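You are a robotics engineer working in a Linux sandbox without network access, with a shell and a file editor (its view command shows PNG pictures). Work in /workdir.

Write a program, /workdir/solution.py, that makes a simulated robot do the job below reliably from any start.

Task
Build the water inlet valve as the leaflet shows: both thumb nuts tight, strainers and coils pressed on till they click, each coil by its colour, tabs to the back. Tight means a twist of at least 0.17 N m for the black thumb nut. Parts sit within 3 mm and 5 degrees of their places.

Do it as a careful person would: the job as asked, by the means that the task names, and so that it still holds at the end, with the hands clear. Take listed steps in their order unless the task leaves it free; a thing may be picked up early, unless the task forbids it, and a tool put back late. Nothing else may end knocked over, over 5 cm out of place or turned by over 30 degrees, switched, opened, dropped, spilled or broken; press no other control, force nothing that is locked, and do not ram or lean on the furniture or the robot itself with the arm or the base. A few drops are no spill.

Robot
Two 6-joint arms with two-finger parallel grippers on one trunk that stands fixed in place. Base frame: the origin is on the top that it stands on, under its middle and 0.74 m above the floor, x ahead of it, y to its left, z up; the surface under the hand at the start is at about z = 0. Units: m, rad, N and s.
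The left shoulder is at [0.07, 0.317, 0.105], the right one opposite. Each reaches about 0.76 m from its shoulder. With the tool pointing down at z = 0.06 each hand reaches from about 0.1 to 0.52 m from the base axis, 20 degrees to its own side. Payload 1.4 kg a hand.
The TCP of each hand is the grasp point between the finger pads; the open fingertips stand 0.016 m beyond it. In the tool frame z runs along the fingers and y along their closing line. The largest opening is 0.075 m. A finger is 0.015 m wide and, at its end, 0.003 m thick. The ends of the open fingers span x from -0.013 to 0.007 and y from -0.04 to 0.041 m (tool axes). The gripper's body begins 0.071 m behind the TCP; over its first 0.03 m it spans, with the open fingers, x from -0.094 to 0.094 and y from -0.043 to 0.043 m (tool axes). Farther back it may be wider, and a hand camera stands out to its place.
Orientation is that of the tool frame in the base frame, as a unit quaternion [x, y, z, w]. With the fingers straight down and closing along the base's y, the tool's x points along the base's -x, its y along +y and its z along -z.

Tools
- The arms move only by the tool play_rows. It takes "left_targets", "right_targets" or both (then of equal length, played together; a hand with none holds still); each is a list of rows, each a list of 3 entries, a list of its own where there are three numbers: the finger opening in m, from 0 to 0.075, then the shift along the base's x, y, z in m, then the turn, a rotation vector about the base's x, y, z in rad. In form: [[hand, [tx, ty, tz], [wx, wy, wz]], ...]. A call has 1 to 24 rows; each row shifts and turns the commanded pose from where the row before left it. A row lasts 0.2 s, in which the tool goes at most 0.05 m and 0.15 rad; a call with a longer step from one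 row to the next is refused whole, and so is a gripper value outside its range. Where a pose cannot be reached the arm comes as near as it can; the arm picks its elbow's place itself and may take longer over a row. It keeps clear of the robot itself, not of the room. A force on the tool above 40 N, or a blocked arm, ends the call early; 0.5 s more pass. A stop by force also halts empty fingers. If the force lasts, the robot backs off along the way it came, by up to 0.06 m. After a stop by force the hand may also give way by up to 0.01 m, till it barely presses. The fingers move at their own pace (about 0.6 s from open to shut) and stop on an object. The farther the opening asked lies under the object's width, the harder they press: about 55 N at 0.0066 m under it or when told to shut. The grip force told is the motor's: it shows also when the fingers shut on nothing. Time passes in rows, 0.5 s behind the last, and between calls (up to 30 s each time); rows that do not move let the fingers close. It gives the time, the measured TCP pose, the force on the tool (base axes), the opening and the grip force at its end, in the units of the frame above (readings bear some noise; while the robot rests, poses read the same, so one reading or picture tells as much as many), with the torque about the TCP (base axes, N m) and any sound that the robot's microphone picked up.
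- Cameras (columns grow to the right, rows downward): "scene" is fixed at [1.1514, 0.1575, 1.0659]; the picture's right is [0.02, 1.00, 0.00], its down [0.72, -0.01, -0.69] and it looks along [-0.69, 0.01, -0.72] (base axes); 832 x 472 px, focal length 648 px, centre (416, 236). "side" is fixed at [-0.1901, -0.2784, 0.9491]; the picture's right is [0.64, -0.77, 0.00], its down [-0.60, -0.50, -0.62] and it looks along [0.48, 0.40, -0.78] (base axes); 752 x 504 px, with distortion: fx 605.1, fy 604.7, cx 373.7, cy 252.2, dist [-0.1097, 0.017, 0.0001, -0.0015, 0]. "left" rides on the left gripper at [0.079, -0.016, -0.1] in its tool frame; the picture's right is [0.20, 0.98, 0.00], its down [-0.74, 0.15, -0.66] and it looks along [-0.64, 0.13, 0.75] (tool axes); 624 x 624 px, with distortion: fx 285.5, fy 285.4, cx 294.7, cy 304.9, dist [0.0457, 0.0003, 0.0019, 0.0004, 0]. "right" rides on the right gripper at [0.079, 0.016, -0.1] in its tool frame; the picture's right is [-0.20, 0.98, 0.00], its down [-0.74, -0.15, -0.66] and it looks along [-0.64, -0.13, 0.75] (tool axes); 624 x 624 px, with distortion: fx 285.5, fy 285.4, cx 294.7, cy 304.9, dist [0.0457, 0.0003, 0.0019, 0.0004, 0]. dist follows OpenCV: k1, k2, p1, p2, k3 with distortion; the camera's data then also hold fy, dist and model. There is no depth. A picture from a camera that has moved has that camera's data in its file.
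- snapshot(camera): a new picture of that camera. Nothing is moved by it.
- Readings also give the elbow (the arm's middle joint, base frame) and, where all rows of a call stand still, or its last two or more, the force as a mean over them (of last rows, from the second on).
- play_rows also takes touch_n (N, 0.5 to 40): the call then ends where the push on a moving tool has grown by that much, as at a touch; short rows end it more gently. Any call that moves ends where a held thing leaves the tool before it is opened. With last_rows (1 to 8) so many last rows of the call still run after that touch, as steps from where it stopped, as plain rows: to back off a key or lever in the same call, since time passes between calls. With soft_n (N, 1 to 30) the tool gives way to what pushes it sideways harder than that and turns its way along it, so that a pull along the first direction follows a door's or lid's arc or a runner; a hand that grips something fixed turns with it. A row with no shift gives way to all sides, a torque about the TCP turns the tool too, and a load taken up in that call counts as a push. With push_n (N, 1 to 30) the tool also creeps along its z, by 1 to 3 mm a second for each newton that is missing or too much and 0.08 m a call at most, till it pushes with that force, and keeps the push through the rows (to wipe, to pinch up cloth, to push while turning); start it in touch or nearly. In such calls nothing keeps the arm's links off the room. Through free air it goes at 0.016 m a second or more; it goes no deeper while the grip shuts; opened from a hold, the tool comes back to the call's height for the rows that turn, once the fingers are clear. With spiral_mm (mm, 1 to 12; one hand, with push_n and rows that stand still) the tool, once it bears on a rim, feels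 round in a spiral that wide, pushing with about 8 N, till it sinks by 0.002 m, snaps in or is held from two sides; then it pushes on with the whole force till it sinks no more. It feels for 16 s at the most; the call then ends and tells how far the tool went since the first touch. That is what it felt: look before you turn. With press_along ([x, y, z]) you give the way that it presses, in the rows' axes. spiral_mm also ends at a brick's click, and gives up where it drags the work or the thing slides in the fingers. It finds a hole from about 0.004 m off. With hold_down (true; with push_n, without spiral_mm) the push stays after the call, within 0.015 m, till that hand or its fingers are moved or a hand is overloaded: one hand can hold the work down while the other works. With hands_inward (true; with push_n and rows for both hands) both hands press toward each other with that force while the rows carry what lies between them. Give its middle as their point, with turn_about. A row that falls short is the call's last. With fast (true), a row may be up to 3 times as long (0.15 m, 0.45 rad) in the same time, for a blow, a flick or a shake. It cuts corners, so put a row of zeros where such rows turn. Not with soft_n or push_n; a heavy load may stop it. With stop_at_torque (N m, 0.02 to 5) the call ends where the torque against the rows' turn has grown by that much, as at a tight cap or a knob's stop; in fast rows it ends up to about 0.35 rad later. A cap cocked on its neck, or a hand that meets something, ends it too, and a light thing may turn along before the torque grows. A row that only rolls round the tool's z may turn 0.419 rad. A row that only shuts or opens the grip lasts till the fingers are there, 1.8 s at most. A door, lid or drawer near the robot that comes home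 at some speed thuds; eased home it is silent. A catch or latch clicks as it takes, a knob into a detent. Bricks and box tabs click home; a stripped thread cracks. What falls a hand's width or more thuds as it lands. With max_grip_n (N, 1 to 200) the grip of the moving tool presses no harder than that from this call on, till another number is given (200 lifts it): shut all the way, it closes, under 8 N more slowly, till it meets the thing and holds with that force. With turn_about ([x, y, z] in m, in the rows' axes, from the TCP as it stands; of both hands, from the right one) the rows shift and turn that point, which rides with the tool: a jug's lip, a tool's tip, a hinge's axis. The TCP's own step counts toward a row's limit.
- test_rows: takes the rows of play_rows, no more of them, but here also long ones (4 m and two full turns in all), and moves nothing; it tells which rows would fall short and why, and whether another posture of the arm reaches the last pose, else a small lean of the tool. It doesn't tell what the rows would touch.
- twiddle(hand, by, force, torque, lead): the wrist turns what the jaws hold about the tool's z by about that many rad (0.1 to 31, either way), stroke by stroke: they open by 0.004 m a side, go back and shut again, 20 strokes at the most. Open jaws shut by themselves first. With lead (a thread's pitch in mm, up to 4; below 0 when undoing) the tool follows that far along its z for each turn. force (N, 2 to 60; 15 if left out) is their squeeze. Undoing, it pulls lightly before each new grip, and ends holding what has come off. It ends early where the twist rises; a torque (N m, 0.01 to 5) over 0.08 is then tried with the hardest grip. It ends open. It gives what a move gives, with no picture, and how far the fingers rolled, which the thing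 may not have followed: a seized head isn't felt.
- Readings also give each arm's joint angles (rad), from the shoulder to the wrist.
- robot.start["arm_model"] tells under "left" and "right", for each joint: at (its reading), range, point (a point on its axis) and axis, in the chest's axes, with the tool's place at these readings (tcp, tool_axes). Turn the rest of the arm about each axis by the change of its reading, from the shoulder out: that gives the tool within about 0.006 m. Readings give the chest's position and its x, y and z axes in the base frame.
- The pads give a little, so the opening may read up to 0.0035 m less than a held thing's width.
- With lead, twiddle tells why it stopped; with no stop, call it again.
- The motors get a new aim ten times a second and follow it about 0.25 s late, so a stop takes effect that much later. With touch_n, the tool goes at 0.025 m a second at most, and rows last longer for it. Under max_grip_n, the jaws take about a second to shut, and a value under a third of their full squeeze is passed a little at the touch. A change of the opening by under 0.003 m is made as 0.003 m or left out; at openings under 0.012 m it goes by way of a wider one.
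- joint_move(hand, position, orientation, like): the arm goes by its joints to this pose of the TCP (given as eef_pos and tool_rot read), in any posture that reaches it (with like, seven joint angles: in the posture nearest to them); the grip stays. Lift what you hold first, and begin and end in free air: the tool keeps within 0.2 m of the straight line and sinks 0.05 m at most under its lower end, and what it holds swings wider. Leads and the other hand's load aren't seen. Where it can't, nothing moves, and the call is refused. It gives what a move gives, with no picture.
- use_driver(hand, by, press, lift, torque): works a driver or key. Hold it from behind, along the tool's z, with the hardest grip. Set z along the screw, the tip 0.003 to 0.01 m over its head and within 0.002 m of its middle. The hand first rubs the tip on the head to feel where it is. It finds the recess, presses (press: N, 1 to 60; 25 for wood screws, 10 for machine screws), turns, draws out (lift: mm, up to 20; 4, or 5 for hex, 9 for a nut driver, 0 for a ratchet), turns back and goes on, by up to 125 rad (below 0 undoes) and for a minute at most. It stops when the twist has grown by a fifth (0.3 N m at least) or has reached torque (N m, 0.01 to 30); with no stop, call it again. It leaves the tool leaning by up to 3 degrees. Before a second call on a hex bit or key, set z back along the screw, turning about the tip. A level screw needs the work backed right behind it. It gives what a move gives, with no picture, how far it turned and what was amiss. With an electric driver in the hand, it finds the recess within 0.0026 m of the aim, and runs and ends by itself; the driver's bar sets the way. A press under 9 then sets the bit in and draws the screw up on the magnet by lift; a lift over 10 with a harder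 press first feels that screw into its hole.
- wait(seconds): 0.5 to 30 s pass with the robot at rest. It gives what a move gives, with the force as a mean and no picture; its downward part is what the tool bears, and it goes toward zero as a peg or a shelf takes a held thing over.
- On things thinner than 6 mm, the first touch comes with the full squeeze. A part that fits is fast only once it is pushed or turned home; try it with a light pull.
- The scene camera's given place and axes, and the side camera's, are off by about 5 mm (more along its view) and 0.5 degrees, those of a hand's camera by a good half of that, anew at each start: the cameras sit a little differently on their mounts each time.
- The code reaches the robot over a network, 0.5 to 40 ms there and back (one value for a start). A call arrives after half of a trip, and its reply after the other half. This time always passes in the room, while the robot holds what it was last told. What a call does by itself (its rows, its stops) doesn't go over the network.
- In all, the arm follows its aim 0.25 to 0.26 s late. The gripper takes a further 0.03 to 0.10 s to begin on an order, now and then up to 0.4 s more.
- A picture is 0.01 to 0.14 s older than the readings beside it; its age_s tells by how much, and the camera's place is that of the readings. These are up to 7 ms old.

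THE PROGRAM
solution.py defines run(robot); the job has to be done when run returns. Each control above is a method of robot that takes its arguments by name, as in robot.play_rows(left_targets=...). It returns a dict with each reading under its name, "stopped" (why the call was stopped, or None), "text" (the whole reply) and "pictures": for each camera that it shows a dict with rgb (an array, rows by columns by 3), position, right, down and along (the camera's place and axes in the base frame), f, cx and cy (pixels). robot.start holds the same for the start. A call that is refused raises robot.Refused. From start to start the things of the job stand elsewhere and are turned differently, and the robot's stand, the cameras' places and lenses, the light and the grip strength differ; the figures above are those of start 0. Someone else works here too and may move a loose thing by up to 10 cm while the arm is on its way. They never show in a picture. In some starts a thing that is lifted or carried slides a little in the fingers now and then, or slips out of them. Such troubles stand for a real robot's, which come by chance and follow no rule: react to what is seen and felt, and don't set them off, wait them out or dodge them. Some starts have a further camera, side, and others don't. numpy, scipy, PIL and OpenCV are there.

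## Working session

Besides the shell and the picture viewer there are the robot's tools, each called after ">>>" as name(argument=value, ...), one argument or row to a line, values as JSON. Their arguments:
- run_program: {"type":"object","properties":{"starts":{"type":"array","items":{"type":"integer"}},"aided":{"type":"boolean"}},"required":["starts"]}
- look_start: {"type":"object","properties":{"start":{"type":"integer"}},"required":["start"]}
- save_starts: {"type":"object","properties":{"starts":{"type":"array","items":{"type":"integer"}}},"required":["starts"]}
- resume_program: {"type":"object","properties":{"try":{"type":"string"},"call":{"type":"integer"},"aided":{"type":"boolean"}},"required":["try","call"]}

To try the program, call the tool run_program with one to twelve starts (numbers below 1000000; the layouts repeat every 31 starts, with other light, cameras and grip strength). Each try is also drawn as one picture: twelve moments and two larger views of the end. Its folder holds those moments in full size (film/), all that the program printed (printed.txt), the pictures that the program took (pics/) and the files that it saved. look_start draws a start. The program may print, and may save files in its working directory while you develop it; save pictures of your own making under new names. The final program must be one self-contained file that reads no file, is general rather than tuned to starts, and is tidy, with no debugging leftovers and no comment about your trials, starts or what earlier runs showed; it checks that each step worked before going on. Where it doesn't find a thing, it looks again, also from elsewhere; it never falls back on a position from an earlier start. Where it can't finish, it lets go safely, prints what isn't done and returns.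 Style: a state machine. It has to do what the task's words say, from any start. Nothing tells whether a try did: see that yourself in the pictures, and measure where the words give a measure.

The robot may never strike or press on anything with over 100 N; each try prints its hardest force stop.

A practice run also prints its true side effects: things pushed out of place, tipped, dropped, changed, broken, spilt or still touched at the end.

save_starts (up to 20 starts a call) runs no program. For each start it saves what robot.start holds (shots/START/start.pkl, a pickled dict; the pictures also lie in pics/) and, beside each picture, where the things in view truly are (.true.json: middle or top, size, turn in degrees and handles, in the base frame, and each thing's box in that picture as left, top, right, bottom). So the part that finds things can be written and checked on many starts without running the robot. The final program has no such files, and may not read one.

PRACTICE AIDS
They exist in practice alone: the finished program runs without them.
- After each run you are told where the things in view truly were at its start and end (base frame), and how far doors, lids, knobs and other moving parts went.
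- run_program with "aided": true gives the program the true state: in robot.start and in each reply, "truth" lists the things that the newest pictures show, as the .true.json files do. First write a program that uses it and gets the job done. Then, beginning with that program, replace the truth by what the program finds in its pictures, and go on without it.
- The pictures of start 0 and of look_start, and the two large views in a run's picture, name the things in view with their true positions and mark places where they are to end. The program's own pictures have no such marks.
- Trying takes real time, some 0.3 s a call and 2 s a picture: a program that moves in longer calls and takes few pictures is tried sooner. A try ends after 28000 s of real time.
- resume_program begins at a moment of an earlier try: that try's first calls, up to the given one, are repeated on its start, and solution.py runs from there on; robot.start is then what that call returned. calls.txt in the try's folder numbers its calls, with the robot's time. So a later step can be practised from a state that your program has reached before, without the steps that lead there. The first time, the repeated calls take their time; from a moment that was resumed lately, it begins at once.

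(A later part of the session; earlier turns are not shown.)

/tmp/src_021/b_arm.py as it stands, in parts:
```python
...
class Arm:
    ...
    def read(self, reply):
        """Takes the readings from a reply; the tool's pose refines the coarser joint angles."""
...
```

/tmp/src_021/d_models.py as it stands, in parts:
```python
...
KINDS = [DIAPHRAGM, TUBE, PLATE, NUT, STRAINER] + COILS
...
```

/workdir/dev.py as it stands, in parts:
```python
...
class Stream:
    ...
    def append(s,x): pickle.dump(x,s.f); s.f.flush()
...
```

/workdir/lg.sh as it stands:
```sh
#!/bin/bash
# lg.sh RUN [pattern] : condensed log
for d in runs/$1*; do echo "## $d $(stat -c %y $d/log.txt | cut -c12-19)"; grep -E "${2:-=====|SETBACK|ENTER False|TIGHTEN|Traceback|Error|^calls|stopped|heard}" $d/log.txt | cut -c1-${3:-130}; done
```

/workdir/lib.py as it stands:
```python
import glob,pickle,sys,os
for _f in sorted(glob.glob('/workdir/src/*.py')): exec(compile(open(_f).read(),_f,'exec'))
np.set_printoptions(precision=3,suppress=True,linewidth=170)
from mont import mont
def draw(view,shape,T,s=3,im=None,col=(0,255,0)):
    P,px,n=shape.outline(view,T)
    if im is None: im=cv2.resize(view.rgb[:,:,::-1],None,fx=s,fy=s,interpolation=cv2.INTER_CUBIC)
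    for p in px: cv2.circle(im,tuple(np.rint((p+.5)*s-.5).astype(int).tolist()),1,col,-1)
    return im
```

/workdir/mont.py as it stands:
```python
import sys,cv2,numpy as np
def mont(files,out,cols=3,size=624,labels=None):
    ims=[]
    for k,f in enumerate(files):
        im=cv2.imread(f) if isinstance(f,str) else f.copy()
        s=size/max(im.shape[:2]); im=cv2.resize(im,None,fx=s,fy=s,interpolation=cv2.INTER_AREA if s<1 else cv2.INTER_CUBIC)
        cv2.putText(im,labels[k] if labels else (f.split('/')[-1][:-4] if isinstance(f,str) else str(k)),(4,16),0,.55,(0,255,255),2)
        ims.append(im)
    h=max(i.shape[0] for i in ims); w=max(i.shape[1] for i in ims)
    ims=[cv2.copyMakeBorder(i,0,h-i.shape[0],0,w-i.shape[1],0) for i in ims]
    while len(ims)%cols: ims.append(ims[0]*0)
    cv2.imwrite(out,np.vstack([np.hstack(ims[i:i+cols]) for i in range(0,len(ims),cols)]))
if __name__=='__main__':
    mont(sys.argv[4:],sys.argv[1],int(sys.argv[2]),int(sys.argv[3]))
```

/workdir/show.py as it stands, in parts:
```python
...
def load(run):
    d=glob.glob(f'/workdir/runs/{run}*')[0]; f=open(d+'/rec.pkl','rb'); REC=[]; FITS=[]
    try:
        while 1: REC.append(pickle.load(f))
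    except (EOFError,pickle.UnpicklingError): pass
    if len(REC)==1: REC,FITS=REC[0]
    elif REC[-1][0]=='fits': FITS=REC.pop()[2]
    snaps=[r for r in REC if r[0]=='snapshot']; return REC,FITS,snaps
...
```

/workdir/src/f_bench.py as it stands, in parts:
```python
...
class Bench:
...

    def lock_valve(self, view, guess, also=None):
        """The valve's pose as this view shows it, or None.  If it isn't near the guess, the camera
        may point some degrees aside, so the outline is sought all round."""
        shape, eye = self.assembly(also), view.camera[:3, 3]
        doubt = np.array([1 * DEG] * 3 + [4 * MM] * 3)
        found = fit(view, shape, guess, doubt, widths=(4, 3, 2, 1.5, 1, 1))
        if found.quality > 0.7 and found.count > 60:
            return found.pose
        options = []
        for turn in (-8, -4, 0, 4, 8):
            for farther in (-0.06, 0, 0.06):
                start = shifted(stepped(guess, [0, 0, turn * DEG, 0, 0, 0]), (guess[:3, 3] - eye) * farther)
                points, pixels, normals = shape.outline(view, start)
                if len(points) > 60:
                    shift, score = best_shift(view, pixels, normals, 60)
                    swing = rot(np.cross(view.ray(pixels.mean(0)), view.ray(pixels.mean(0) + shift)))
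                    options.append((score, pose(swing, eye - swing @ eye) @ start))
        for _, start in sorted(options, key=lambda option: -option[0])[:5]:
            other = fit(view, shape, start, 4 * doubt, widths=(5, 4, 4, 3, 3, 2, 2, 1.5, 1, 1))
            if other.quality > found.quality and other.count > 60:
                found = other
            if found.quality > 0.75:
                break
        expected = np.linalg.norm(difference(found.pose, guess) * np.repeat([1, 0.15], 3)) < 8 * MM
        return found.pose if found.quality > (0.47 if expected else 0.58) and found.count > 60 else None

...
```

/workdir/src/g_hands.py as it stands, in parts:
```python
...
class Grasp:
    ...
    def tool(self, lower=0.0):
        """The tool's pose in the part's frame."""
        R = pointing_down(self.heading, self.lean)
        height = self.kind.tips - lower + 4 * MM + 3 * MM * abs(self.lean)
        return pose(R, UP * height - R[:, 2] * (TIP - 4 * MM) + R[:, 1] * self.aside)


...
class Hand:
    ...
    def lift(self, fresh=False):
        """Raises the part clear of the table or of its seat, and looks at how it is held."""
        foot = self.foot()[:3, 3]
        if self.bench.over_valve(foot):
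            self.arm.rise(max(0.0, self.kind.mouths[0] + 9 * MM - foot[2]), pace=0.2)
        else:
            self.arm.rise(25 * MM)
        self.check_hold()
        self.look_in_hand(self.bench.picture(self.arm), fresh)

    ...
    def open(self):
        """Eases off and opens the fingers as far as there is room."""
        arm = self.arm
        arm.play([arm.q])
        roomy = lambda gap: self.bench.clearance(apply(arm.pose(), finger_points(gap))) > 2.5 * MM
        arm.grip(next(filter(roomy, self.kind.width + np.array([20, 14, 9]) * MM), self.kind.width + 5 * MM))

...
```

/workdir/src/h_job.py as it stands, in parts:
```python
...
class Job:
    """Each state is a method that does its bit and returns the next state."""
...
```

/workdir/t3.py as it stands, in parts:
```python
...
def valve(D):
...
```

```bash
cd /workdir && cat > t51.py <<'E'
import sys,numpy as np
from show import load
REC,FITS,snaps=load(sys.argv[1]); a,b=map(int,sys.argv[2].split('-')); side=sys.argv[3]
np.set_printoptions(precision=2,suppress=True,linewidth=200)
for i in range(a,b+1):
    n,k,r=REC[i]
    if n=='test_rows': continue
    v=[(x['name'][:5],x['centre'],x['yaw']) for x in r.get('truth',[]) if x['name'] in('valve body',)]
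    rows=k.get(side+'_targets')
    if n=='snapshot': print(i,n,v); continue
    print(i,n,r.get('t'),'rows',len(rows) if rows else '', 'op',round(rows[0][0],4) if rows else '', 'pos',np.array(r[side+'_eef_pos'])*1e3,'gap',r[side+'_finger_gap'],'F',r[side+'_wrist_force'],'Tz',r[side+'_ft_torque'][2],'J6',r[side+'_joint angles'][6],v,r['stopped'] or '')
E
python t51.py 023_start36 625-666 left | cut -c1-220; echo; python t51.py 023_start33 678-700 right | cut -c1-220
```

```text
625 play_rows 849.7 rows 2 op 0.0 pos [179.1 211.7  93.5] gap 0.0238 F [0.8, -1.7, 2.2] Tz 0.0 J6 -1.045 [('valve', [0.253, 0.168, 0.033], -21.0)] 
626 joint_move 850.5 rows  op  pos [179.4 211.5  93.4] gap 0.0238 F [0.1, 0.0, 0.2] Tz 0.0 J6 -1.045 [('valve', [0.253, 0.168, 0.033], -21.0)] 
627 snapshot [('valve', [0.253, 0.168, 0.033], -21.0)]
628 play_rows 851.8 rows 3 op 0.0 pos [179.1 212.6  89.1] gap 0.0238 F [3.1, -0.7, -0.4] Tz -0.04 J6 -1.056 [('valve', [0.253, 0.168, 0.033], -21.0)] 
629 play_rows 852.9 rows 3 op 0.0 pos [179.5 213.6  89.2] gap 0.0238 F [0.9, 0.2, -0.7] Tz -0.02 J6 -1.056 [('valve', [0.253, 0.168, 0.033], -21.0)] 
630 play_rows 854.1 rows 3 op 0.0 pos [180.3 213.   89.4] gap 0.0238 F [1.7, -0.7, 0.6] Tz -0.06 J6 -1.056 [('valve', [0.253, 0.168, 0.033], -21.0)] 
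631 play_rows 855.2 rows 3 op 0.0 pos [179.2 213.4  89.4] gap 0.0238 F [0.2, 1.4, -0.4] Tz -0.02 J6 -1.056 [('valve', [0.253, 0.168, 0.033], -21.0)] 
632 play_rows 856.0 rows 1 op 0.0 pos [179.3 213.3  89.4] gap 0.0238 F [0.4, 1.4, -0.1] Tz -0.03 J6 -1.056 [('valve', [0.253, 0.168, 0.033], -21.0)] 
633 snapshot [('valve', [0.253, 0.168, 0.033], -21.0)]
634 play_rows 857.3 rows 3 op 0.0 pos [179.3 212.   89.1] gap 0.0238 F [0.4, -0.5, -0.2] Tz 0.03 J6 -1.056 [('valve', [0.253, 0.168, 0.033], -21.0)] 
635 play_rows 858.5 rows 3 op 0.0 pos [179.7 212.5  89.2] gap 0.0238 F [0.5, -0.3, 0.4] Tz -0.07 J6 -1.056 [('valve', [0.253, 0.168, 0.033], -21.0)] 
636 play_rows 859.6 rows 3 op 0.0 pos [179.9 213.   88.9] gap 0.0238 F [0.1, 0.0, -0.4] Tz 0.0 J6 -1.056 [('valve', [0.253, 0.168, 0.033], -21.0)] 
637 play_rows 860.8 rows 3 op 0.0 pos [179.7 212.5  90.7] gap 0.0238 F [-0.6, -1.2, 0.3] Tz 0.01 J6 -1.058 [('valve', [0.253, 0.168, 0.033], -21.0)] 
638 play_rows 861.9 rows 3 op 0.0 pos [179.2 212.7  89.9] gap 0.0238 F [0.4, -0.1, -0.2] Tz 0.01 J6 -1.056 [('valve', [0.253, 0.168, 0.033], -21.0)] 
639 play_rows 862.7 rows 1 op 0.0 pos [179.3 212.8  89.9] gap 0.0238 F [-0.6, -0.6, 0.4] Tz -0.01 J6 -1.058 [('valve', [0.253, 0.168, 0.033], -21.0)] 
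640 snapshot [('valve', [0.253, 0.168, 0.033], -21.0)]
641 play_rows 864.6 rows 6 op 0.0 pos [179.1 213.6  82. ] gap 0.0238 F [-2.1, 0.7, 2.4] Tz 0.03 J6 -1.056 [('valve', [0.253, 0.168, 0.033], -21.0)] 
642 play_rows 866.7 rows 8 op 0.0 pos [179.  213.2  81.8] gap 0.0238 F [0.4, -0.8, 2.7] Tz 0.05 J6 -1.054 [('valve', [0.253, 0.168, 0.033], -21.0)] 
643 play_rows 868.1 rows 4 op 0.0 pos [178.7 213.3  81.5] gap 0.0238 F [-0.3, 0.8, 7.9] Tz 0.01 J6 -1.054 [('valve', [0.253, 0.168, 0.033], -21.0)] 
646 play_rows 869.0 rows 1 op 0.0 pos [179.  213.7  81.8] gap 0.0238 F [1.7, -2.3, 2.0] Tz 0.0 J6 -1.054 [('valve', [0.253, 0.168, 0.033], -21.0)] 
647 play_rows 869.9 rows 1 op 0.0395 pos [178.8 213.3  81.9] gap 0.0398 F [0.7, 1.1, 0.2] Tz 0.0 J6 -1.054 [('valve', [0.253, 0.168, 0.033], -21.0)] 
648 joint_move 870.7 rows  op  pos [178.9 213.4  81.9] gap 0.0398 F [0.0, 0.5, 0.3] Tz -0.02 J6 -1.054 [('valve', [0.253, 0.168, 0.033], -21.0)] 
649 play_rows 876.0 rows 24 op 0.0395 pos [212.4 198.5  80.4] gap 0.0394 F [5.3, -1.7, 0.5] Tz -0.11 J6 1.285 [('valve', [0.266, 0.184, 0.033], -10.0)] 
650 play_rows 877.2 rows 3 op 0.0395 pos [212.5 198.8  80.5] gap 0.0394 F [5.8, -0.9, -4.4] Tz -0.09 J6 1.306 [('valve', [0.266, 0.184, 0.033], -10.0)] 
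651 play_rows 878.3 rows 3 op 0.0395 pos [212.5 198.9  80.4] gap 0.0392 F [5.5, -1.4, -4.7] Tz -0.04 J6 1.306 [('valve', [0.266, 0.184, 0.033], -10.0)] 
652 play_rows 879.5 rows 3 op 0.0395 pos [212.5 199.   80.3] gap 0.039 F [4.2, -1.9, -4.7] Tz -0.01 J6 1.304 [('valve', [0.266, 0.184, 0.033], -10.0)] 
653 play_rows 880.6 rows 3 op 0.0395 pos [212.7 199.3  80.1] gap 0.0392 F [4.9, -3.2, -4.2] Tz 0.01 J6 1.302 [('valve', [0.266, 0.184, 0.033], -10.0)] 
654 play_rows 881.8 rows 3 op 0.0395 pos [212.4 199.3  81.5] gap 0.0392 F [3.5, -1.7, -2.8] Tz 0.03 J6 1.302 [('valve', [0.266, 0.184, 0.033], -10.0)] 
655 play_rows 882.9 rows 3 op 0.0395 pos [212.6 199.5  81.3] gap 0.0392 F [3.6, -2.3, -2.2] Tz -0.06 J6 1.295 [('valve', [0.266, 0.184, 0.033], -10.0)] 
656 play_rows 884.1 rows 3 op 0.0395 pos [212.4 199.1  81.4] gap 0.0394 F [6.2, -0.8, -1.8] Tz -0.07 J6 1.295 [('valve', [0.266, 0.184, 0.033], -10.0)] 
657 play_rows 885.2 rows 3 op 0.0395 pos [212.4 199.1  81.2] gap 0.0392 F [4.1, -1.1, -3.0] Tz -0.07 J6 1.295 [('valve', [0.266, 0.184, 0.033], -10.0)] 
658 play_rows 886.4 rows 3 op 0.0395 pos [212.5 199.5  81.5] gap 0.0392 F [4.0, -2.6, -1.8] Tz -0.02 J6 1.295 [('valve', [0.266, 0.184, 0.033], -10.0)] 
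659 play_rows 887.5 rows 3 op 0.0395 pos [212.5 199.4  81.4] gap 0.0392 F [5.2, -3.0, -2.8] Tz -0.04 J6 1.295 [('valve', [0.266, 0.184, 0.033], -10.0)] 
660 play_rows 888.7 rows 3 op 0.0395 pos [212.3 199.1  81.5] gap 0.0392 F [4.2, 0.0, -4.5] Tz -0.07 J6 1.297 [('valve', [0.266, 0.184, 0.033], -10.0)] 
661 play_rows 889.8 rows 3 op 0.0395 pos [212.3 199.1  81.4] gap 0.0392 F [4.6, -1.5, -2.4] Tz -0.1 J6 1.297 [('valve', [0.266, 0.184, 0.033], -10.0)] 
662 play_rows 891.0 rows 3 op 0.0395 pos [212.3 199.2  81.6] gap 0.0392 F [5.4, -0.8, -1.3] Tz -0.05 J6 1.297 [('valve', [0.266, 0.184, 0.033], -10.0)] 
663 play_rows 892.1 rows 3 op 0.0395 pos [212.4 199.2  81.3] gap 0.0392 F [4.2, -2.0, -1.6] Tz -0.06 J6 1.293 [('valve', [0.266, 0.184, 0.033], -10.0)] 
664 play_rows 893.1 rows 1 op 0.0 pos [209.5 199.5  81.4] gap 0.0106 F [4.6, -1.9, -1.2] Tz -0.07 J6 1.293 [('valve', [0.266, 0.184, 0.033], -10.0)] 
665 play_rows 893.8 rows 1 op 0.0 pos [211.8 198.6  81.9] gap 0.0106 F [0.5, 1.2, 0.4] Tz -0.09 J6 1.295 [('valve', [0.266, 0.184, 0.033], -10.0)] 
666 play_rows 894.8 rows 1 op 0.0445 pos [216.3 196.1  82.8] gap 0.0445 F [0.0, 3.1, -0.5] Tz 0.02 J6 1.299 [('valve', [0.266, 0.184, 0.033], -10.0)] 

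678 play_rows 913.1 rows 4 op 0.0 pos [ 181.7 -126.    80. ] gap 0.0238 F [0.4, 1.5, 7.7] Tz -0.01 J6 -0.995 [('valve', [0.261, -0.078, 0.033], 34.0)] 
681 play_rows 913.9 rows 1 op 0.0 pos [ 181.6 -125.9   80.3] gap 0.0238 F [-0.4, 0.6, 1.3] Tz -0.02 J6 -0.995 [('valve', [0.261, -0.078, 0.033], 34.0)] 
682 play_rows 915.0 rows 1 op 0.0395 pos [ 181.6 -125.9   80.4] gap 0.0397 F [-0.6, -0.1, 1.1] Tz -0.01 J6 -0.995 [('valve', [0.261, -0.078, 0.033], 34.0)] 
683 joint_move 915.8 rows  op  pos [ 181.6 -125.9   80.4] gap 0.0397 F [0.8, -0.2, 0.1] Tz -0.01 J6 -0.995 [('valve', [0.261, -0.078, 0.033], 34.0)] 
684 play_rows 917.7 rows 6 op 0.0395 pos [ 182.6 -125.5   74.2] gap 0.0397 F [0.7, 0.1, 0.0] Tz -0.09 J6 -1.347 [('valve', [0.261, -0.078, 0.033], 34.0)] 
685 play_rows 918.6 rows 1 op 0.0 pos [ 182.4 -125.8   74.2] gap 0.0236 F [-0.2, 1.5, 0.2] Tz -0.04 J6 -1.347 [('valve', [0.261, -0.078, 0.033], 34.0)] 
686 play_rows 920.0 rows 4 op 0.0 pos [ 182.1 -126.    74. ] gap 0.0236 F [1.1, 1.5, 6.2] Tz 0.02 J6 -1.346 [('valve', [0.261, -0.078, 0.033], 34.0)] 
687 play_rows 927.9 rows 23 op 0.0 pos [ 182.4 -119.5   75. ] gap 0.0234 F [3.6, 0.2, 8.9] Tz 0.07 J6 1.398 [('valve', [0.261, -0.078, 0.033], 34.0)] 
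688 play_rows 928.6 rows 1 op 0.0 pos [ 182.3 -119.3   75.3] gap 0.0234 F [-0.6, 1.2, 1.2] Tz -0.11 J6 1.412 [('valve', [0.261, -0.078, 0.033], 34.0)] 
689 play_rows 929.6 rows 1 op 0.0395 pos [ 182.3 -119.6   75.4] gap 0.0393 F [-1.1, 1.2, 0.0] Tz -0.06 J6 1.401 [('valve', [0.261, -0.078, 0.033], 34.0)] 
690 joint_move 930.3 rows  op  pos [ 182.  -119.4   75.4] gap 0.0393 F [-1.7, 0.5, 0.6] Tz 0.0 J6 1.401 [('valve', [0.261, -0.078, 0.033], 34.0)] 
691 play_rows 935.6 rows 24 op 0.0395 pos [ 185.9 -126.9   75. ] gap 0.0393 F [4.2, 3.9, 2.1] Tz -0.04 J6 -1.312 [('valve', [0.25, -0.046, 0.033], 51.0)] 
692 play_rows 936.6 rows 2 op 0.0395 pos [ 186.2 -125.8   74.6] gap 0.0393 F [1.6, -0.4, 0.1] Tz 0.01 J6 -1.351 [('valve', [0.25, -0.046, 0.033], 51.0)] 
693 play_rows 937.7 rows 3 op 0.0395 pos [ 185.  -125.2   73.9] gap 0.0395 F [-1.3, -1.9, -1.3] Tz -0.04 J6 -1.351 [('valve', [0.25, -0.046, 0.033], 51.0)] 
694 play_rows 938.8 rows 3 op 0.0395 pos [ 185.2 -125.1   73.7] gap 0.0395 F [-1.7, -1.9, -0.7] Tz -0.05 J6 -1.351 [('valve', [0.25, -0.046, 0.033], 51.0)] 
695 play_rows 940.0 rows 3 op 0.0395 pos [ 185.  -125.2   73.7] gap 0.0395 F [-0.9, -0.5, -1.2] Tz -0.03 J6 -1.351 [('valve', [0.25, -0.046, 0.033], 51.0)] 
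696 play_rows 941.2 rows 3 op 0.0395 pos [ 184.5 -124.7   73.9] gap 0.0395 F [-1.1, -0.7, 0.7] Tz -0.01 J6 -1.351 [('valve', [0.25, -0.046, 0.033], 51.0)] 
697 play_rows 942.3 rows 3 op 0.0395 pos [ 184.1 -124.6   73.9] gap 0.0395 F [1.6, 2.4, 1.3] Tz 0.0 J6 -1.351 [('valve', [0.25, -0.046, 0.033], 51.0)] 
698 play_rows 943.6 rows 3 op 0.0395 pos [ 183.9 -124.6   73.8] gap 0.0395 F [0.7, -0.2, -0.9] Tz 0.0 J6 -1.351 [('valve', [0.25, -0.046, 0.033], 51.0)] 
699 play_rows 944.7 rows 3 op 0.0395 pos [ 183.6 -124.3   73.8] gap 0.0395 F [0.5, 0.6, -0.5] Tz -0.04 J6 -1.351 [('valve', [0.25, -0.046, 0.033], 51.0)] 
700 play_rows 945.8 rows 3 op 0.0395 pos [ 183.7 -124.2   73.8] gap 0.0395 F [-0.3, 0.5, -0.2] Tz -0.02 J6 -1.351 [('valve', [0.25, -0.046, 0.033], 51.0)] 
```

```bash
cd /workdir && for s in 26 71 62; do ./lg.sh 023_start$s "=====|SETBACK|TIGHTEN|^calls|stopped in|ENTER False" 140; done; for s in 47 35 73; do ./lg.sh 023_start$s "SETBACK|TIGHTEN|^calls" 140; done
```

```text
## runs/023_start26 02:47:37
===== diaphragm at -46 mm call 134 t 223.2 wall 248 right part [217.44 144.09   5.17] heading 180 lean 0 cost 0.43 place None
 ENTER False [-0.66 -1.57  1.67] F [-1.4  0.2  0.7]
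===== diaphragm at +0 mm call 199 t 289.3 wall 324 left part [144.92 208.97   4.09] heading 270 lean -0.23 cost 1.53 place (array([150.,  40
SETBACK in take: the fingers did not close on the diaphragm [call 210 pic 43] 
===== diaphragm at +0 mm call 230 t 333.7 wall 386 left part [135.83 206.15   3.5 ] heading 0 lean 0 cost 0.43 place (array([150.,  40.]), -
===== diaphragm at +0 mm call 254 t 371.7 wall 420 right part [149.62  42.72   1.67] heading 90 lean 0 cost 0.00 place None
 ENTER False [-0.42 -1.01  2.07] F [-0.3  0.   0.5]
===== diaphragm at +46 mm call 382 t 445.5 wall 516 left part [137.28 369.91   4.39] heading 345 lean 0 cost 1.13 place (array([150.,  40.])
   [384 t=453.4] play_rows {} stopped in row 15 (left hand): the arm was blocked (arm near the robot's body); the commanded pose is now the 
SETBACK in pick: the left arm was stopped on its way [call 384 pic 60] 
===== diaphragm at +46 mm call 472 t 475.3 wall 552 left part [137.35 370.02   3.6 ] heading 30 lean -0.69 cost 1.85 place (array([150.,  40
SETBACK in pick: the diaphragm is no longer where it was [call 475 pic 63] 
===== diaphragm at +46 mm call 502 t 519.9 wall 586 left part [171.37 437.94   2.29] heading 60 lean 0 cost 0.01 place (array([150.,  40.]),
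===== diaphragm at +46 mm call 528 t 561.7 wall 627 right part [150.09  42.23   1.99] heading 255 lean 0 cost 0.00 place None
 ENTER False [ 0.14 -0.93  5.29] F [0.5 0.  0.4]
===== guide tube at -46 mm call 569 t 605.5 wall 689 right part [288.32 139.42   4.98] heading 180 lean 0 cost 0.92 place None
===== guide tube at +0 mm call 615 t 664.8 wall 756 left part [288.3  208.39   4.22] heading 330 lean 0 cost 0.01 place (array([150.,  40.])
===== guide tube at +0 mm call 640 t 700.9 wall 795 right part [149.57  42.67   0.76] heading 90 lean 0 cost 0.00 place None
 ENTER False [-0.75 -1.12  4.39] F [0.7 0.3 0.6]
===== guide tube at +46 mm call 690 t 758.9 wall 867 left part [289.33 278.54   3.77] heading 0 lean 0 cost 0.01 place (array([150.,  40.]),
===== guide tube at +46 mm call 713 t 792.4 wall 901 right part [149.43  43.27   1.13] heading 90 lean 0 cost 0.00 place None
 ENTER False [-0.65 -0.55  4.11] F [0.1 0.5 0.8]
===== clamp plate at +0 mm call 767 t 849.0 wall 982 right part [ 315.4  -348.31   15.09] heading 180 lean 0 cost 0.19 place None
===== thumb nut at -88 mm call 828 t 921.3 wall 1137 right part [ 379.82 -287.02    2.62] heading 0 lean 0 cost 0.01 place None
SETBACK in align: the valve is not where it was [call 844 pic 132] 
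SETBACK in align: the valve is not where it was [call 849 pic 134] 
===== thumb nut at -88 mm call 865 t 972.3 wall 1200 right part [ 382.65 -368.41    2.83] heading 345 lean 0 cost 0.01 place None
SETBACK in align: the valve is not where it was [call 880 pic 140] 
SETBACK in align: the valve is not where it was [call 885 pic 142] 
SETBACK in hand_over: something is in the way of the thumb nut [call 895 pic 144] 
===== thumb nut at -88 mm call 910 t 1037.6 wall 1294 right part [ 267.72 -140.15   -0.33] heading 0 lean 0 cost 0.02 place None
SETBACK in align: the valve is not where it was [call 924 pic 150] 
calls 940 pictures 152 t 1084.7 cpu 95.919780625 wall 1352.6369950771332 MB 406
## runs/023_start71 02:34:07
===== diaphragm at -46 mm call 128 t 213.8 wall 208 right part [182.75 140.13   5.3 ] heading 150 lean 0 cost 0.18 place None
SETBACK in check: the diaphragm at -46 mm is not home [call 176 pic 37] 
===== diaphragm at +0 mm call 206 t 296.1 wall 299 left part [ 86.05 187.53   3.47] heading 330 lean 0 cost 0.06 place (array([370., -20.]),
===== diaphragm at +0 mm call 231 t 335.2 wall 334 right part [370.14 -19.64  -2.35] heading 315 lean 0 cost 0.00 place None
SETBACK in enter: the diaphragm has swung in the fingers [call 265 pic 49] 
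SETBACK in align: the diaphragm has swung in the fingers [call 270 pic 51] 
===== diaphragm at +0 mm call 286 t 402.4 wall 416 right part [356.92 -28.84   3.03] heading 315 lean 0 cost 0.00 place None
SETBACK in take: the fingers did not close on the diaphragm [call 294 pic 55] 
===== diaphragm at +0 mm call 312 t 442.1 wall 451 right part [354.33 -31.42   1.61] heading 45 lean 0 cost 0.00 place None
SETBACK in take: the fingers did not close on the diaphragm [call 327 pic 59] 
===== diaphragm at +0 mm call 345 t 491.4 wall 492 right part [353.22 -25.32   1.9 ] heading 0 lean 0 cost 0.11 place None
SETBACK in take: the fingers did not close on the diaphragm [call 358 pic 63] 
===== diaphragm at +0 mm call 377 t 542.1 wall 534 right part [356.46 -31.49   1.3 ] heading 90 lean 0 cost 0.11 place None
SETBACK in take: the fingers did not close on the diaphragm [call 389 pic 67] 
calls 392 pictures 67 t 566.9 cpu 52.649491981 wall 557.96728682518 MB 404
## runs/023_start62 03:17:44
===== diaphragm at -46 mm call 145 t 242.2 wall 249 left part [163.1  444.04   3.17] heading 15 lean 0 cost 0.08 place None
===== diaphragm at +0 mm call 205 t 305.9 wall 324 left part [251.33 389.7    3.89] heading 30 lean 0 cost 0.01 place None
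SETBACK in check: the diaphragm at +0 mm is not home [call 242 pic 49] 
===== diaphragm at +46 mm call 251 t 365.1 wall 387 left part [159.97 537.74   3.95] heading 90 lean 0 cost 0.05 place None
===== guide tube at -46 mm call 290 t 416.5 wall 444 left part [321.31 389.86   2.62] heading 15 lean 0 cost 0.01 place None
 ENTER False [-0.64  0.65  3.34] F [ 0.3 -0.5 -0.7]
===== guide tube at +0 mm call 349 t 482.9 wall 527 left part [321.31 460.13   2.41] heading 30 lean 0 cost 0.00 place None
===== guide tube at +46 mm call 383 t 524.8 wall 574 left part [321.22 530.71   2.7 ] heading 45 lean 0 cost 0.01 place None
===== clamp plate at +0 mm call 422 t 576.2 wall 635 right part [ 351.99 -103.94   18.37] heading 0 lean 0 cost 0.14 place (array([130., -20
SETBACK in hand_over: something is in the way of the clamp plate [call 441 pic 84] 
SETBACK in hand_over: something is in the way of the clamp plate [call 454 pic 86] 
===== clamp plate at +0 mm call 477 t 659.4 wall 775 left part [129.71 -80.25   4.8 ] heading 180 lean 0 cost 0.02 place None
===== thumb nut at -88 mm call 550 t 745.5 wall 913 left part [412.56 -37.97   3.4 ] heading 210 lean 0 cost 0.42 place None
SETBACK in pick: the thumb nut is no longer where it was [call 557 pic 100] 
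===== thumb nut at -88 mm call 575 t 788.9 wall 951 left part [416.74 -39.91   1.49] heading 210 lean 0 cost 3.46 place None
SETBACK in pick: the thumb nut is no longer where it was [call 582 pic 104] 
===== thumb nut at -88 mm call 600 t 831.2 wall 995 left part [416.1  -39.56   1.64] heading 210 lean 0 cost 6.45 place None
   [745 t=1117.6] play_rows {'stop_at_torque': 0.1} stopped in row 23 (left hand): the torque grew by the amount asked; the commanded pose i
 TIGHTEN 0.49 swing -0.14
===== thumb nut at +88 mm call 768 t 1142.4 wall 1599 right part [ 418.39 -119.02    1.73] heading 345 lean 0 cost 0.18 place (array([130., 
===== thumb nut at +88 mm call 792 t 1178.6 wall 1636 left part [130.58 -80.85   1.19] heading 210 lean 0 cost 0.01 place None
SETBACK in pick: the thumb nut is no longer where it was [call 799 pic 118] 
===== thumb nut at +88 mm call 822 t 1226.8 wall 1676 left part [126.87 -81.88   3.37] heading 285 lean 0 cost 0.01 place None
SETBACK in pick: the thumb nut is no longer where it was [call 829 pic 123] 
===== thumb nut at +88 mm call 852 t 1275.0 wall 1716 left part [126.53 -82.05   3.83] heading 330 lean 0 cost 0.12 place None
   [972 t=1518.9] play_rows {'stop_at_torque': 0.1} stopped in row 3 (left hand): the torque grew by the amount asked; the commanded pose is
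 TIGHTEN 0.47 swing -0.23
===== strainer at -23 mm call 989 t 1534.4 wall 2216 left part [393.31 406.54   2.28] heading 15 lean 0 cost 0.01 place None
SETBACK in press: the strainer at -23 mm does not click [call 1027 pic 137] 
SETBACK in press: the strainer at -23 mm does not click [call 1055 pic 140] 
===== strainer at -23 mm call 1072 t 1646.6 wall 2404 left part [392.38 477.1    3.02] heading 30 lean 0 cost 0.01 place None
===== strainer at +23 mm call 1115 t 1700.3 wall 2476 left part [130.03 -79.98   3.84] heading 15 lean 0 cost 0.01 place None
SETBACK in align: the valve is not where it was [call 1140 pic 154] 
SETBACK in align: the valve is not where it was [call 1167 pic 158] 
===== strainer at +23 mm call 1184 t 1791.3 wall 2580 left part [129.54 -80.1    3.71] heading 15 lean 0 cost 0.01 place None
===== red coil at -46 mm call 1223 t 1834.3 wall 2638 left part [ 249.72 -104.92    6.71] heading 90 lean 0 cost 0.31 place None
===== white coil at +0 mm call 1267 t 1888.6 wall 2705 right part [ 264.08 -184.38    3.16] heading 90 lean 0 cost 0.18 place (array([130., 
SETBACK in take: the fingers did not get round the white coil [call 1274 pic 174] 
SETBACK in choose: no white coil is to be seen [call 1357 pic 192] 
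SETBACK in choose: no white coil is to be seen [call 1429 pic 209] 
SETBACK in choose: no white coil is to be seen [call 1507 pic 227] 
SETBACK in choose: no white coil is to be seen [call 1583 pic 245] 
SETBACK in choose: no white coil is to be seen [call 1665 pic 264] 
calls 1667 pictures 264 t 2437.6 cpu 157.057369593 wall 3157.4202029705048 MB 438
## runs/023_start47 03:11:44
SETBACK in insert: the guide tube at -46 mm does not go in [call 403 pic 91] 
 TIGHTEN 0.47 swing -0.01
SETBACK in pick: the thumb nut is no longer where it was [call 878 pic 151] 
 TIGHTEN 0.49 swing 0.00
calls 1371 pictures 202 t 1903.2 cpu 93.531449108 wall 2815.8004353046417 MB 424
## runs/023_start35 03:07:20
SETBACK in check: the diaphragm at -46 mm is not home [call 163 pic 37] 
 TIGHTEN 0.47 swing -0.07
SETBACK in pick: the thumb nut is no longer where it was [call 681 pic 107] 
SETBACK in pick: the thumb nut is no longer where it was [call 723 pic 115] 
 TIGHTEN 0.5 swing -0.00
SETBACK in align: the valve is not where it was [call 987 pic 144] 
calls 1186 pictures 173 t 1712.9 cpu 91.568238128 wall 2551.6618156433105 MB 410
## runs/023_start73 03:08:15
SETBACK in check: the diaphragm at -46 mm is not home [call 178 pic 40] 
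SETBACK in pick: the diaphragm is no longer where it was [call 219 pic 48] 
SETBACK in hand_over: something is in the way of the clamp plate [call 417 pic 87] 
 TIGHTEN 0.46 swing -0.18
 TIGHTEN 0.48 swing -0.07
SETBACK in press: the strainer at -23 mm does not click [call 878 pic 122] 
SETBACK in press: the strainer at -23 mm does not click [call 902 pic 125] 
calls 1176 pictures 163 t 1710.1 cpu 85.288559438 wall 2589.011761188507 MB 420
```

```bash
cd /workdir && grep -E "fit#(132|140) " runs/023_start26/log.txt | cut -c1-170; grep -E "fit#(154) " runs/023_start62/log.txt | cut -c1-170;  grep -E "fit#(144) " runs/023_start35/log.txt | cut -c1-170; python show.py 023_start26 132,140 1 - no && cp v/s.png v/a.png; python show.py 023_start62 154 1 - no; cp v/s.png v/b.png; python show.py 023_start35 144 1 - no; python -c "
import cv2,numpy as np
a,b,c=[cv2.imread('v/'+n+'.png') for n in 'abs']
cv2.imwrite('v/s.png',np.vstack([a,np.hstack([b,c])]))"; cat rp.py
```

```text
   fit#132 valve q=0.42 n=246 at [247.95 -41.79  -0.  ] tilt 1.7 moved [ 1.35 -1.49 -0.  ] [-1.53  0.76  0.26]
   fit#132 valve q=0.46 n=236 at [249.26 -46.15   7.7 ] tilt 1.2 moved [-1.42  1.4  -3.98] [-0.13 -1.14 -0.93]
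   fit#132 valve q=0.42 n=239 at [249.39 -43.53   2.44] tilt 2.5 moved [ 1.86 -2.31  3.19] [-2.29  0.19 -0.32]
   fit#132 valve q=0.35 n=259 at [251.22 -39.42 -13.03] tilt 4.1 moved [ 0.98 -0.7   4.03] [-0.16 -1.47 -0.91]
   fit#132 valve q=0.29 n=251 at [251.08 -45.37   6.13] tilt 1.1 moved [-1.74  2.02 -4.48] [ 1.86 -0.24  0.8 ]
   fit#132 valve q=0.30 n=252 at [253.34 -46.49   6.54] tilt 2.7 moved [-3.33  0.73 -2.21] [-0.    3.76 -0.49]
   fit#140 valve q=0.42 n=254 at [246.94 -40.74  -0.99] tilt 1.6 moved [ 0.33 -0.43 -0.99] [-0.97  1.27  0.3 ]
   fit#140 valve q=0.45 n=253 at [247.04 -40.96  -0.78] tilt 1.7 moved [-0.28 -0.27 -0.29] [-1.02  1.43  0.2 ]
   fit#140 valve q=0.45 n=239 at [248.99 -45.78   7.78] tilt 1.1 moved [-1.71  1.81 -3.99] [-0.01 -1.16 -1.07]
   fit#140 valve q=0.37 n=260 at [250.85 -39.16 -13.98] tilt 4.1 moved [ 0.83 -0.94  2.99] [-0.93 -1.36 -0.75]
   fit#140 valve q=0.29 n=255 at [250.65 -44.68   5.74] tilt 1.4 moved [-2.02  2.25 -5.18] [ 2.13 -0.06  0.86]
   fit#140 valve q=0.35 n=259 at [249.45 -41.23   1.02] tilt 2.3 moved [ 2.85 -0.93  1.02] [ 0.83 -2.1   1.65]
   fit#154 valve q=0.46 n=189 at [331.87 183.53  -0.2 ] tilt 0.8 moved [ 0.79  1.16 -0.2 ] [0.46 0.69 0.35]
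   fit#154 valve q=0.45 n=185 at [331.97 183.45   0.49] tilt 0.7 moved [0.81 0.11 0.11] [-0.84  0.47  0.31]
   fit#154 valve q=0.30 n=205 at [332.94 187.68  -5.1 ] tilt 0.9 moved [-1.84 -1.65  2.81] [-0.58 -0.04 -0.26]
   fit#154 valve q=0.30 n=189 at [328.28 179.19   4.92] tilt 0.4 moved [ 1.64  2.51 -3.43] [ 0.65 -0.62  0.1 ]
   fit#154 valve q=0.23 n=194 at [325.72 186.61   1.66] tilt 2.8 moved [0.43 0.11 1.01] [ 0.69  0.1  -0.31]
   fit#154 valve q=0.25 n=200 at [330.66 190.14  -4.59] tilt 2.1 moved [-0.29 -1.36  3.15] [-0.02  0.67  0.58]
   fit#144 valve q=0.45 n=205 at [263.65 189.03   1.09] tilt 0.7 moved [-0.03 -0.08  1.09] [ 0.44  0.55 -0.  ]
   fit#144 valve q=0.45 n=204 at [263.63 189.     1.24] tilt 0.9 moved [-0.18  0.36  1.11] [0.81 0.64 0.03]
   fit#144 valve q=0.30 n=212 at [260.59 182.01  -9.94] tilt 2.4 moved [ 2.08 -0.19 -1.4 ] [ 0.12  0.66 -0.64]
   fit#144 valve q=0.23 n=192 at [264.14 183.5   -5.47] tilt 2.1 moved [-0.94  1.09  3.39] [ 0.57  2.46 -1.05]
   fit#144 valve q=0.28 n=197 at [260.29 191.47   5.32] tilt 0.5 moved [ 0.42 -1.7  -4.48] [-0.78 -1.05  0.43]
   fit#144 valve q=0.25 n=196 at [260.39 184.07   2.13] tilt 1.2 moved [0.27 0.48 0.3 ] [ 0.93 -0.52 -0.01]
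exec(open('/workdir/lib.py').read())
from show import load
class Fake:
    def __init__(s,st): s.start=st
def replay(run):
    """yields (n, side, View(with read camera), last reply) for each snapshot"""
    REC,FITS,S=load(run); st=REC[0][2]; b=Bench(Fake(st))
    for a in b.arms: b.calibrate_mount(a,st['pictures'][a.side])
    out={}; n=0
    for name,k,r in REC[1:]:
        if name=='snapshot':
            n+=1; side,p=list(r['pictures'].items())[0]; v=View({**p,'rgb':cv2.imdecode(p['rgb'],1)})
            v.truth=r.get('truth'); v.side=side
            if side in('left','right'):
                a=b.arms[side=='right']; v.joints=a.link.copy(); v.q=a.q.copy(); v.gap=a.gap; v.arm=a
            out[n]=v
        elif name!='test_rows':
            for a in b.arms:
                if a.side+'_eef_pos' in r: a.read(r)
    return b,out,REC
def place(v):
    v.tool=v.arm.pose(v.joints); v.camera=v.tool@v.arm.mount; v.hidden[:]=0; v.hide(gripper_hulls(v.gap),v.tool); return v
```

View /workdir/v/s.png

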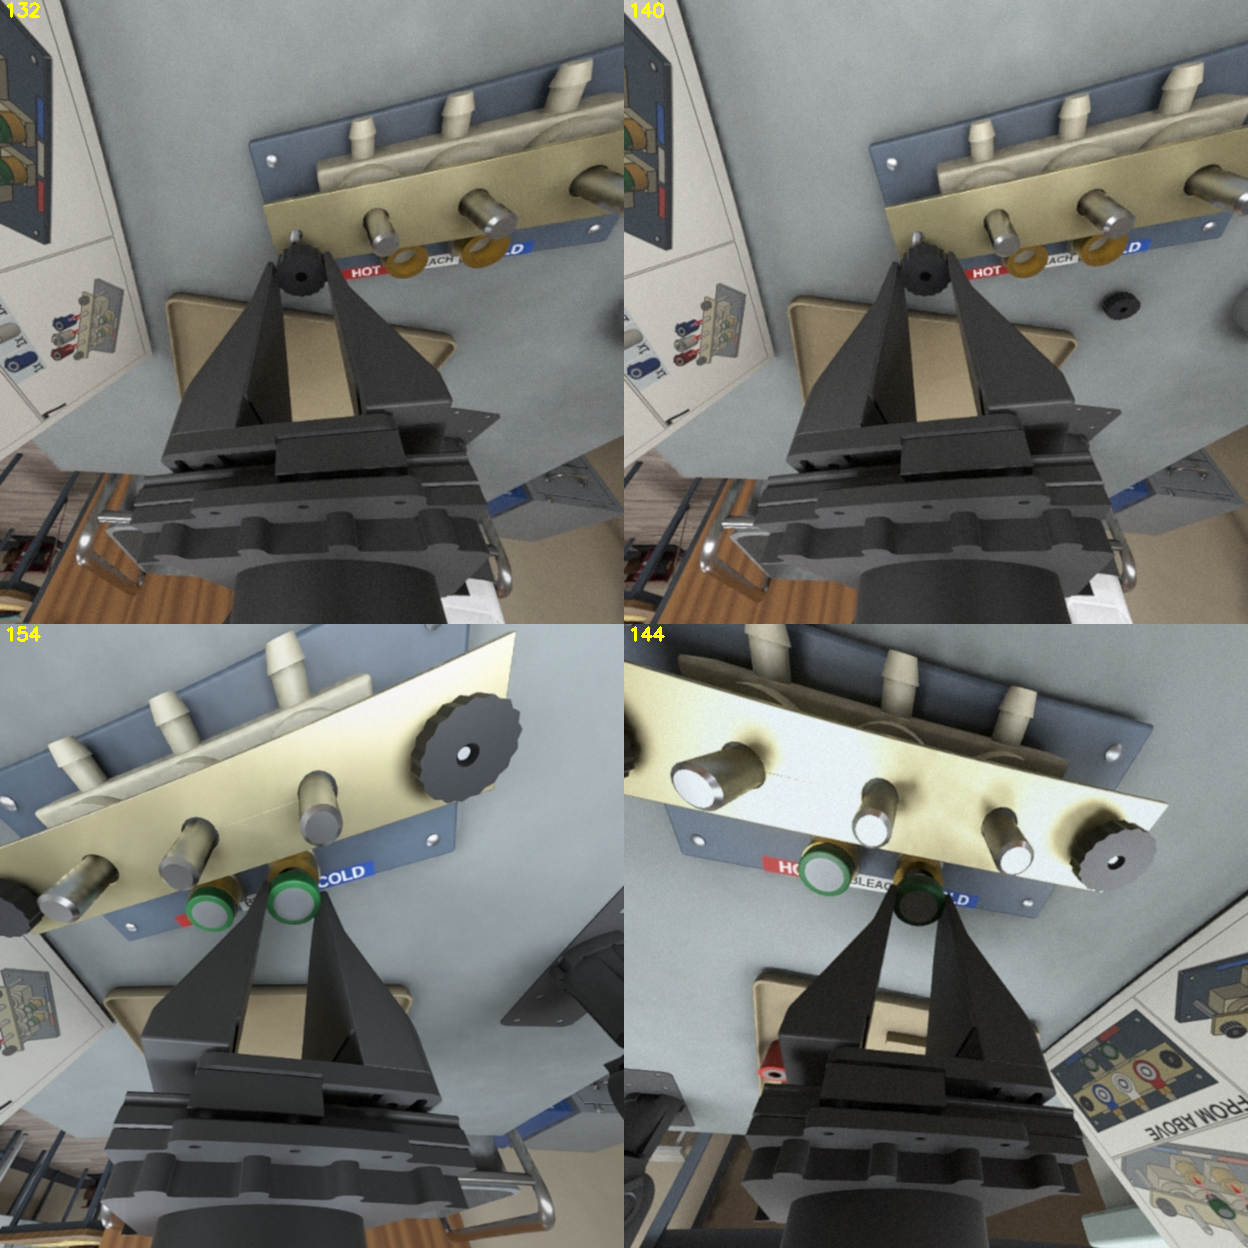

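```bash
cd /workdir && cat lib.py && nproc && free -g | head -2 && cp -r src /tmp/src_023 && mkdir -p ds && cp -r src ds/src_023 && cat > dump.py <<'E'
"""dump.py RUN SRC : replays a run with the code it ran with; saves the vision calls to ds/RUN.pkl"""
import sys,glob,pickle,cv2
from show import load
run,src=sys.argv[1:3]
exec(''.join(open(f).read() for f in sorted(glob.glob(src+'/*.py'))))
REC,FITS,S=load(run)
class Done(BaseException): pass
class Play:
    class Refused(Exception): pass
    def __init__(s): s.start=REC[0][2]; s.n=0; s.pic=0; s.truth=None
    def __getattr__(s,name):
        def call(**k):
            s.n+=1
            if s.n>=len(REC): raise Done
            n,kk,r=REC[s.n]
            if n!=name:
                if name=='joint_move': s.n-=1; raise s.Refused()
                print('DIVERGED',s.n,n,name); raise Done
            if n=='snapshot':
                s.pic+=1; s.truth=r.get('truth'); s.raw=list(r['pictures'].values())[0]; r={**r,'pictures':{a:{**b,'rgb':cv2.imdecode(b['rgb'],1)} for a,b in r['pictures'].items()}}
            return r
        return call
R=Play(); OUT=[]; J=Job(R); Job.PATIENCE=5
def vs(v): return dict(pic=R.pic,call=R.n,raw=R.raw,camera=v.camera.copy(),tool=v.tool.copy(),gap=v.arm.gap,side=v.arm.side,hidden=cv2.imencode('.png',v.hidden)[1],truth=R.truth,done=[s.done for s in J.bench.seats],valve=None if J.bench.valve is None else J.bench.valve.copy())
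def hook(cls,name,f):
    o=getattr(cls,name)
    def g(s,*a,**k):
        e=f(s,*a,**k)
        if e: e['fn']=name; OUT.append(e)
        r=o(s,*a,**k)
        if e: e['result']=s.held.copy() if name=='look_in_hand' else r
        return r
    setattr(cls,name,g)
idx=lambda s:None if s is None else J.bench.seats.index(s)
hook(Bench,'lock_valve',lambda b,v,g,also=None: J.seat and dict(vs(v),guess=g.copy(),also=idx(also),seat=idx(J.seat)))
hook(Bench,'in_seat',lambda b,s,v:dict(vs(v),seat=idx(s)))
hook(Hand,'locate',lambda h,v,g,reach:dict(vs(v),guess=g.copy(),reach=reach,kind=KINDS.index(h.kind)))
hook(Hand,'look_in_hand',lambda h,v,fresh=False:dict(vs(v),held=h.held.copy(),fresh=fresh,kind=KINDS.index(h.kind),grasp=(h.grasp.heading,h.grasp.lean,h.grasp.aside)))
try: J.run()
except Done: pass
print(run,R.n,len(REC),len(OUT)); pickle.dump(OUT,open(f'ds/{run}.pkl','wb'))
E
for s in 26 33 35 36 47 62 71 73; do (OMP_NUM_THREADS=1 python dump.py 023_start$s ds/src_023 | grep -v Setback | tail -2) & if (( $(jobs -r | wc -l) >= 4 )); then wait -n; fi; done; wait
```

```text
import glob,pickle,sys,os
for _f in sorted(glob.glob('/workdir/src/*.py')): exec(compile(open(_f).read(),_f,'exec'))
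np.set_printoptions(precision=3,suppress=True,linewidth=170)
from mont import mont
def draw(view,shape,T,s=3,im=None,col=(0,255,0)):
    P,px,n=shape.outline(view,T)
    if im is None: im=cv2.resize(view.rgb[:,:,::-1],None,fx=s,fy=s,interpolation=cv2.INTER_CUBIC)
    for p in px: cv2.circle(im,tuple(np.rint((p+.5)*s-.5).astype(int).tolist()),1,col,-1)
    return im
2
               total        used        free      shared  buff/cache   available
Mem:               3           0           2           0           0           3Traceback (most recent call last):
  File "/workdir/dump.py", line 6, in <module>
    REC,FITS,S=load(run)
               ~~~~^^^^^
  File "/workdir/show.py", line 5, in load
    d=glob.glob(f'/workdir/runs/{run}*')[0]; f=open(d+'/rec.pkl','rb'); REC=[]; FITS=[]
      ~~~~~~~~~~~~~~~~~~~~~~~~~~~~~~~~~~^^^
IndexError: list index out of range
Traceback (most recent call last):
  File "/workdir/dump.py", line 6, in <module>
    REC,FITS,S=load(run)
               ~~~~^^^^^
  File "/workdir/show.py", line 5, in load
    d=glob.glob(f'/workdir/runs/{run}*')[0]; f=open(d+'/rec.pkl','rb'); REC=[]; FITS=[]
      ~~~~~~~~~~~~~~~~~~~~~~~~~~~~~~~~~~^^^
IndexError: list index out of range
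Traceback (most recent call last):
  File "/workdir/dump.py", line 6, in <module>
    REC,FITS,S=load(run)
               ~~~~^^^^^
  File "/workdir/show.py", line 5, in load
    d=glob.glob(f'/workdir/runs/{run}*')[0]; f=open(d+'/rec.pkl','rb'); REC=[]; FITS=[]
      ~~~~~~~~~~~~~~~~~~~~~~~~~~~~~~~~~~^^^
IndexError: list index out of range
Traceback (most recent call last):
  File "/workdir/dump.py", line 6, in <module>
    REC,FITS,S=load(run)
               ~~~~^^^^^
  File "/workdir/show.py", line 5, in load
    d=glob.glob(f'/workdir/runs/{run}*')[0]; f=open(d+'/rec.pkl','rb'); REC=[]; FITS=[]
      ~~~~~~~~~~~~~~~~~~~~~~~~~~~~~~~~~~^^^
IndexError: list index out of range
Traceback (most recent call last):
  File "/workdir/dump.py", line 6, in <module>
    REC,FITS,S=load(run)
               ~~~~^^^^^
  File "/workdir/show.py", line 5, in load
    d=glob.glob(f'/workdir/runs/{run}*')[0]; f=open(d+'/rec.pkl','rb'); REC=[]; FITS=[]
      ~~~~~~~~~~~~~~~~~~~~~~~~~~~~~~~~~~^^^
IndexError: list index out of range
Traceback (most recent call last):
  File "/workdir/dump.py", line 6, in <module>
    REC,FITS,S=load(run)
               ~~~~^^^^^
  File "/workdir/show.py", line 5, in load
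    d=glob.glob(f'/workdir/runs/{run}*')[0]; f=open(d+'/rec.pkl','rb'); REC=[]; FITS=[]
      ~~~~~~~~~~~~~~~~~~~~~~~~~~~~~~~~~~^^^
IndexError: list index out of range
Traceback (most recent call last):
  File "/workdir/dump.py", line 6, in <module>
    REC,FITS,S=load(run)
               ~~~~^^^^^
  File "/workdir/show.py", line 5, in load
    d=glob.glob(f'/workdir/runs/{run}*')[0]; f=open(d+'/rec.pkl','rb'); REC=[]; FITS=[]
      ~~~~~~~~~~~~~~~~~~~~~~~~~~~~~~~~~~^^^
IndexError: list index out of range
Traceback (most recent call last):
  File "/workdir/dump.py", line 6, in <module>
    REC,FITS,S=load(run)
               ~~~~^^^^^
  File "/workdir/show.py", line 5, in load
    d=glob.glob(f'/workdir/runs/{run}*')[0]; f=open(d+'/rec.pkl','rb'); REC=[]; FITS=[]
      ~~~~~~~~~~~~~~~~~~~~~~~~~~~~~~~~~~^^^
IndexError: list index out of range
```

```bash
cd /workdir && sed -i 's/^run,src=/RUN,src=/; s/load(run)/load(RUN)/; s/print(run,/print(RUN,/; s/{run}.pkl/{RUN}.pkl/' dump.py && time (for s in 26 33 35 36 47 62 71 73; do echo $s; done | OMP_NUM_THREADS=1 xargs -P2 -I{} sh -c 'python dump.py 023_start{} ds/src_023 2>&1| grep -v Setback | tail -2'); du -sh ds; df -h /workdir | tail -1
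```

```text
Not done: thumb nut at -88 mm, thumb nut at +88 mm, strainer at -23 mm, strainer at +23 mm, red coil at -46 mm, white coil at +0 mm, blue coil at +46 mm.
023_start33 1113 1114 148
Not done: thumb nut at -88 mm, thumb nut at +88 mm, strainer at -23 mm, strainer at +23 mm, red coil at -46 mm, white coil at +0 mm, blue coil at +46 mm.
023_start26 940 941 167
The valve is built.
023_start35 1186 1187 205
The valve is built.
023_start36 1257 1258 193
The valve is built.
023_start47 1371 1372 266
Not done: diaphragm at +0 mm, diaphragm at +46 mm, guide tube at -46 mm, guide tube at +0 mm, guide tube at +46 mm, clamp plate at +0 mm, thumb nut at -88 mm, thumb nut at +88 mm, strainer at -23 mm, strainer at +23 mm, red coil at -46 mm, white coil at +0 mm, blue coil at +46 mm.
023_start71 392 393 39
Not done: white coil at +0 mm, blue coil at +46 mm.
023_start62 1667 1668 192
The valve is built.
023_start73 1176 1177 187
462M	ds
/dev/vda        252G  7.0G   75G   9% /
real	6m6.242s
user	10m15.923s
sys	0m17.456s
```

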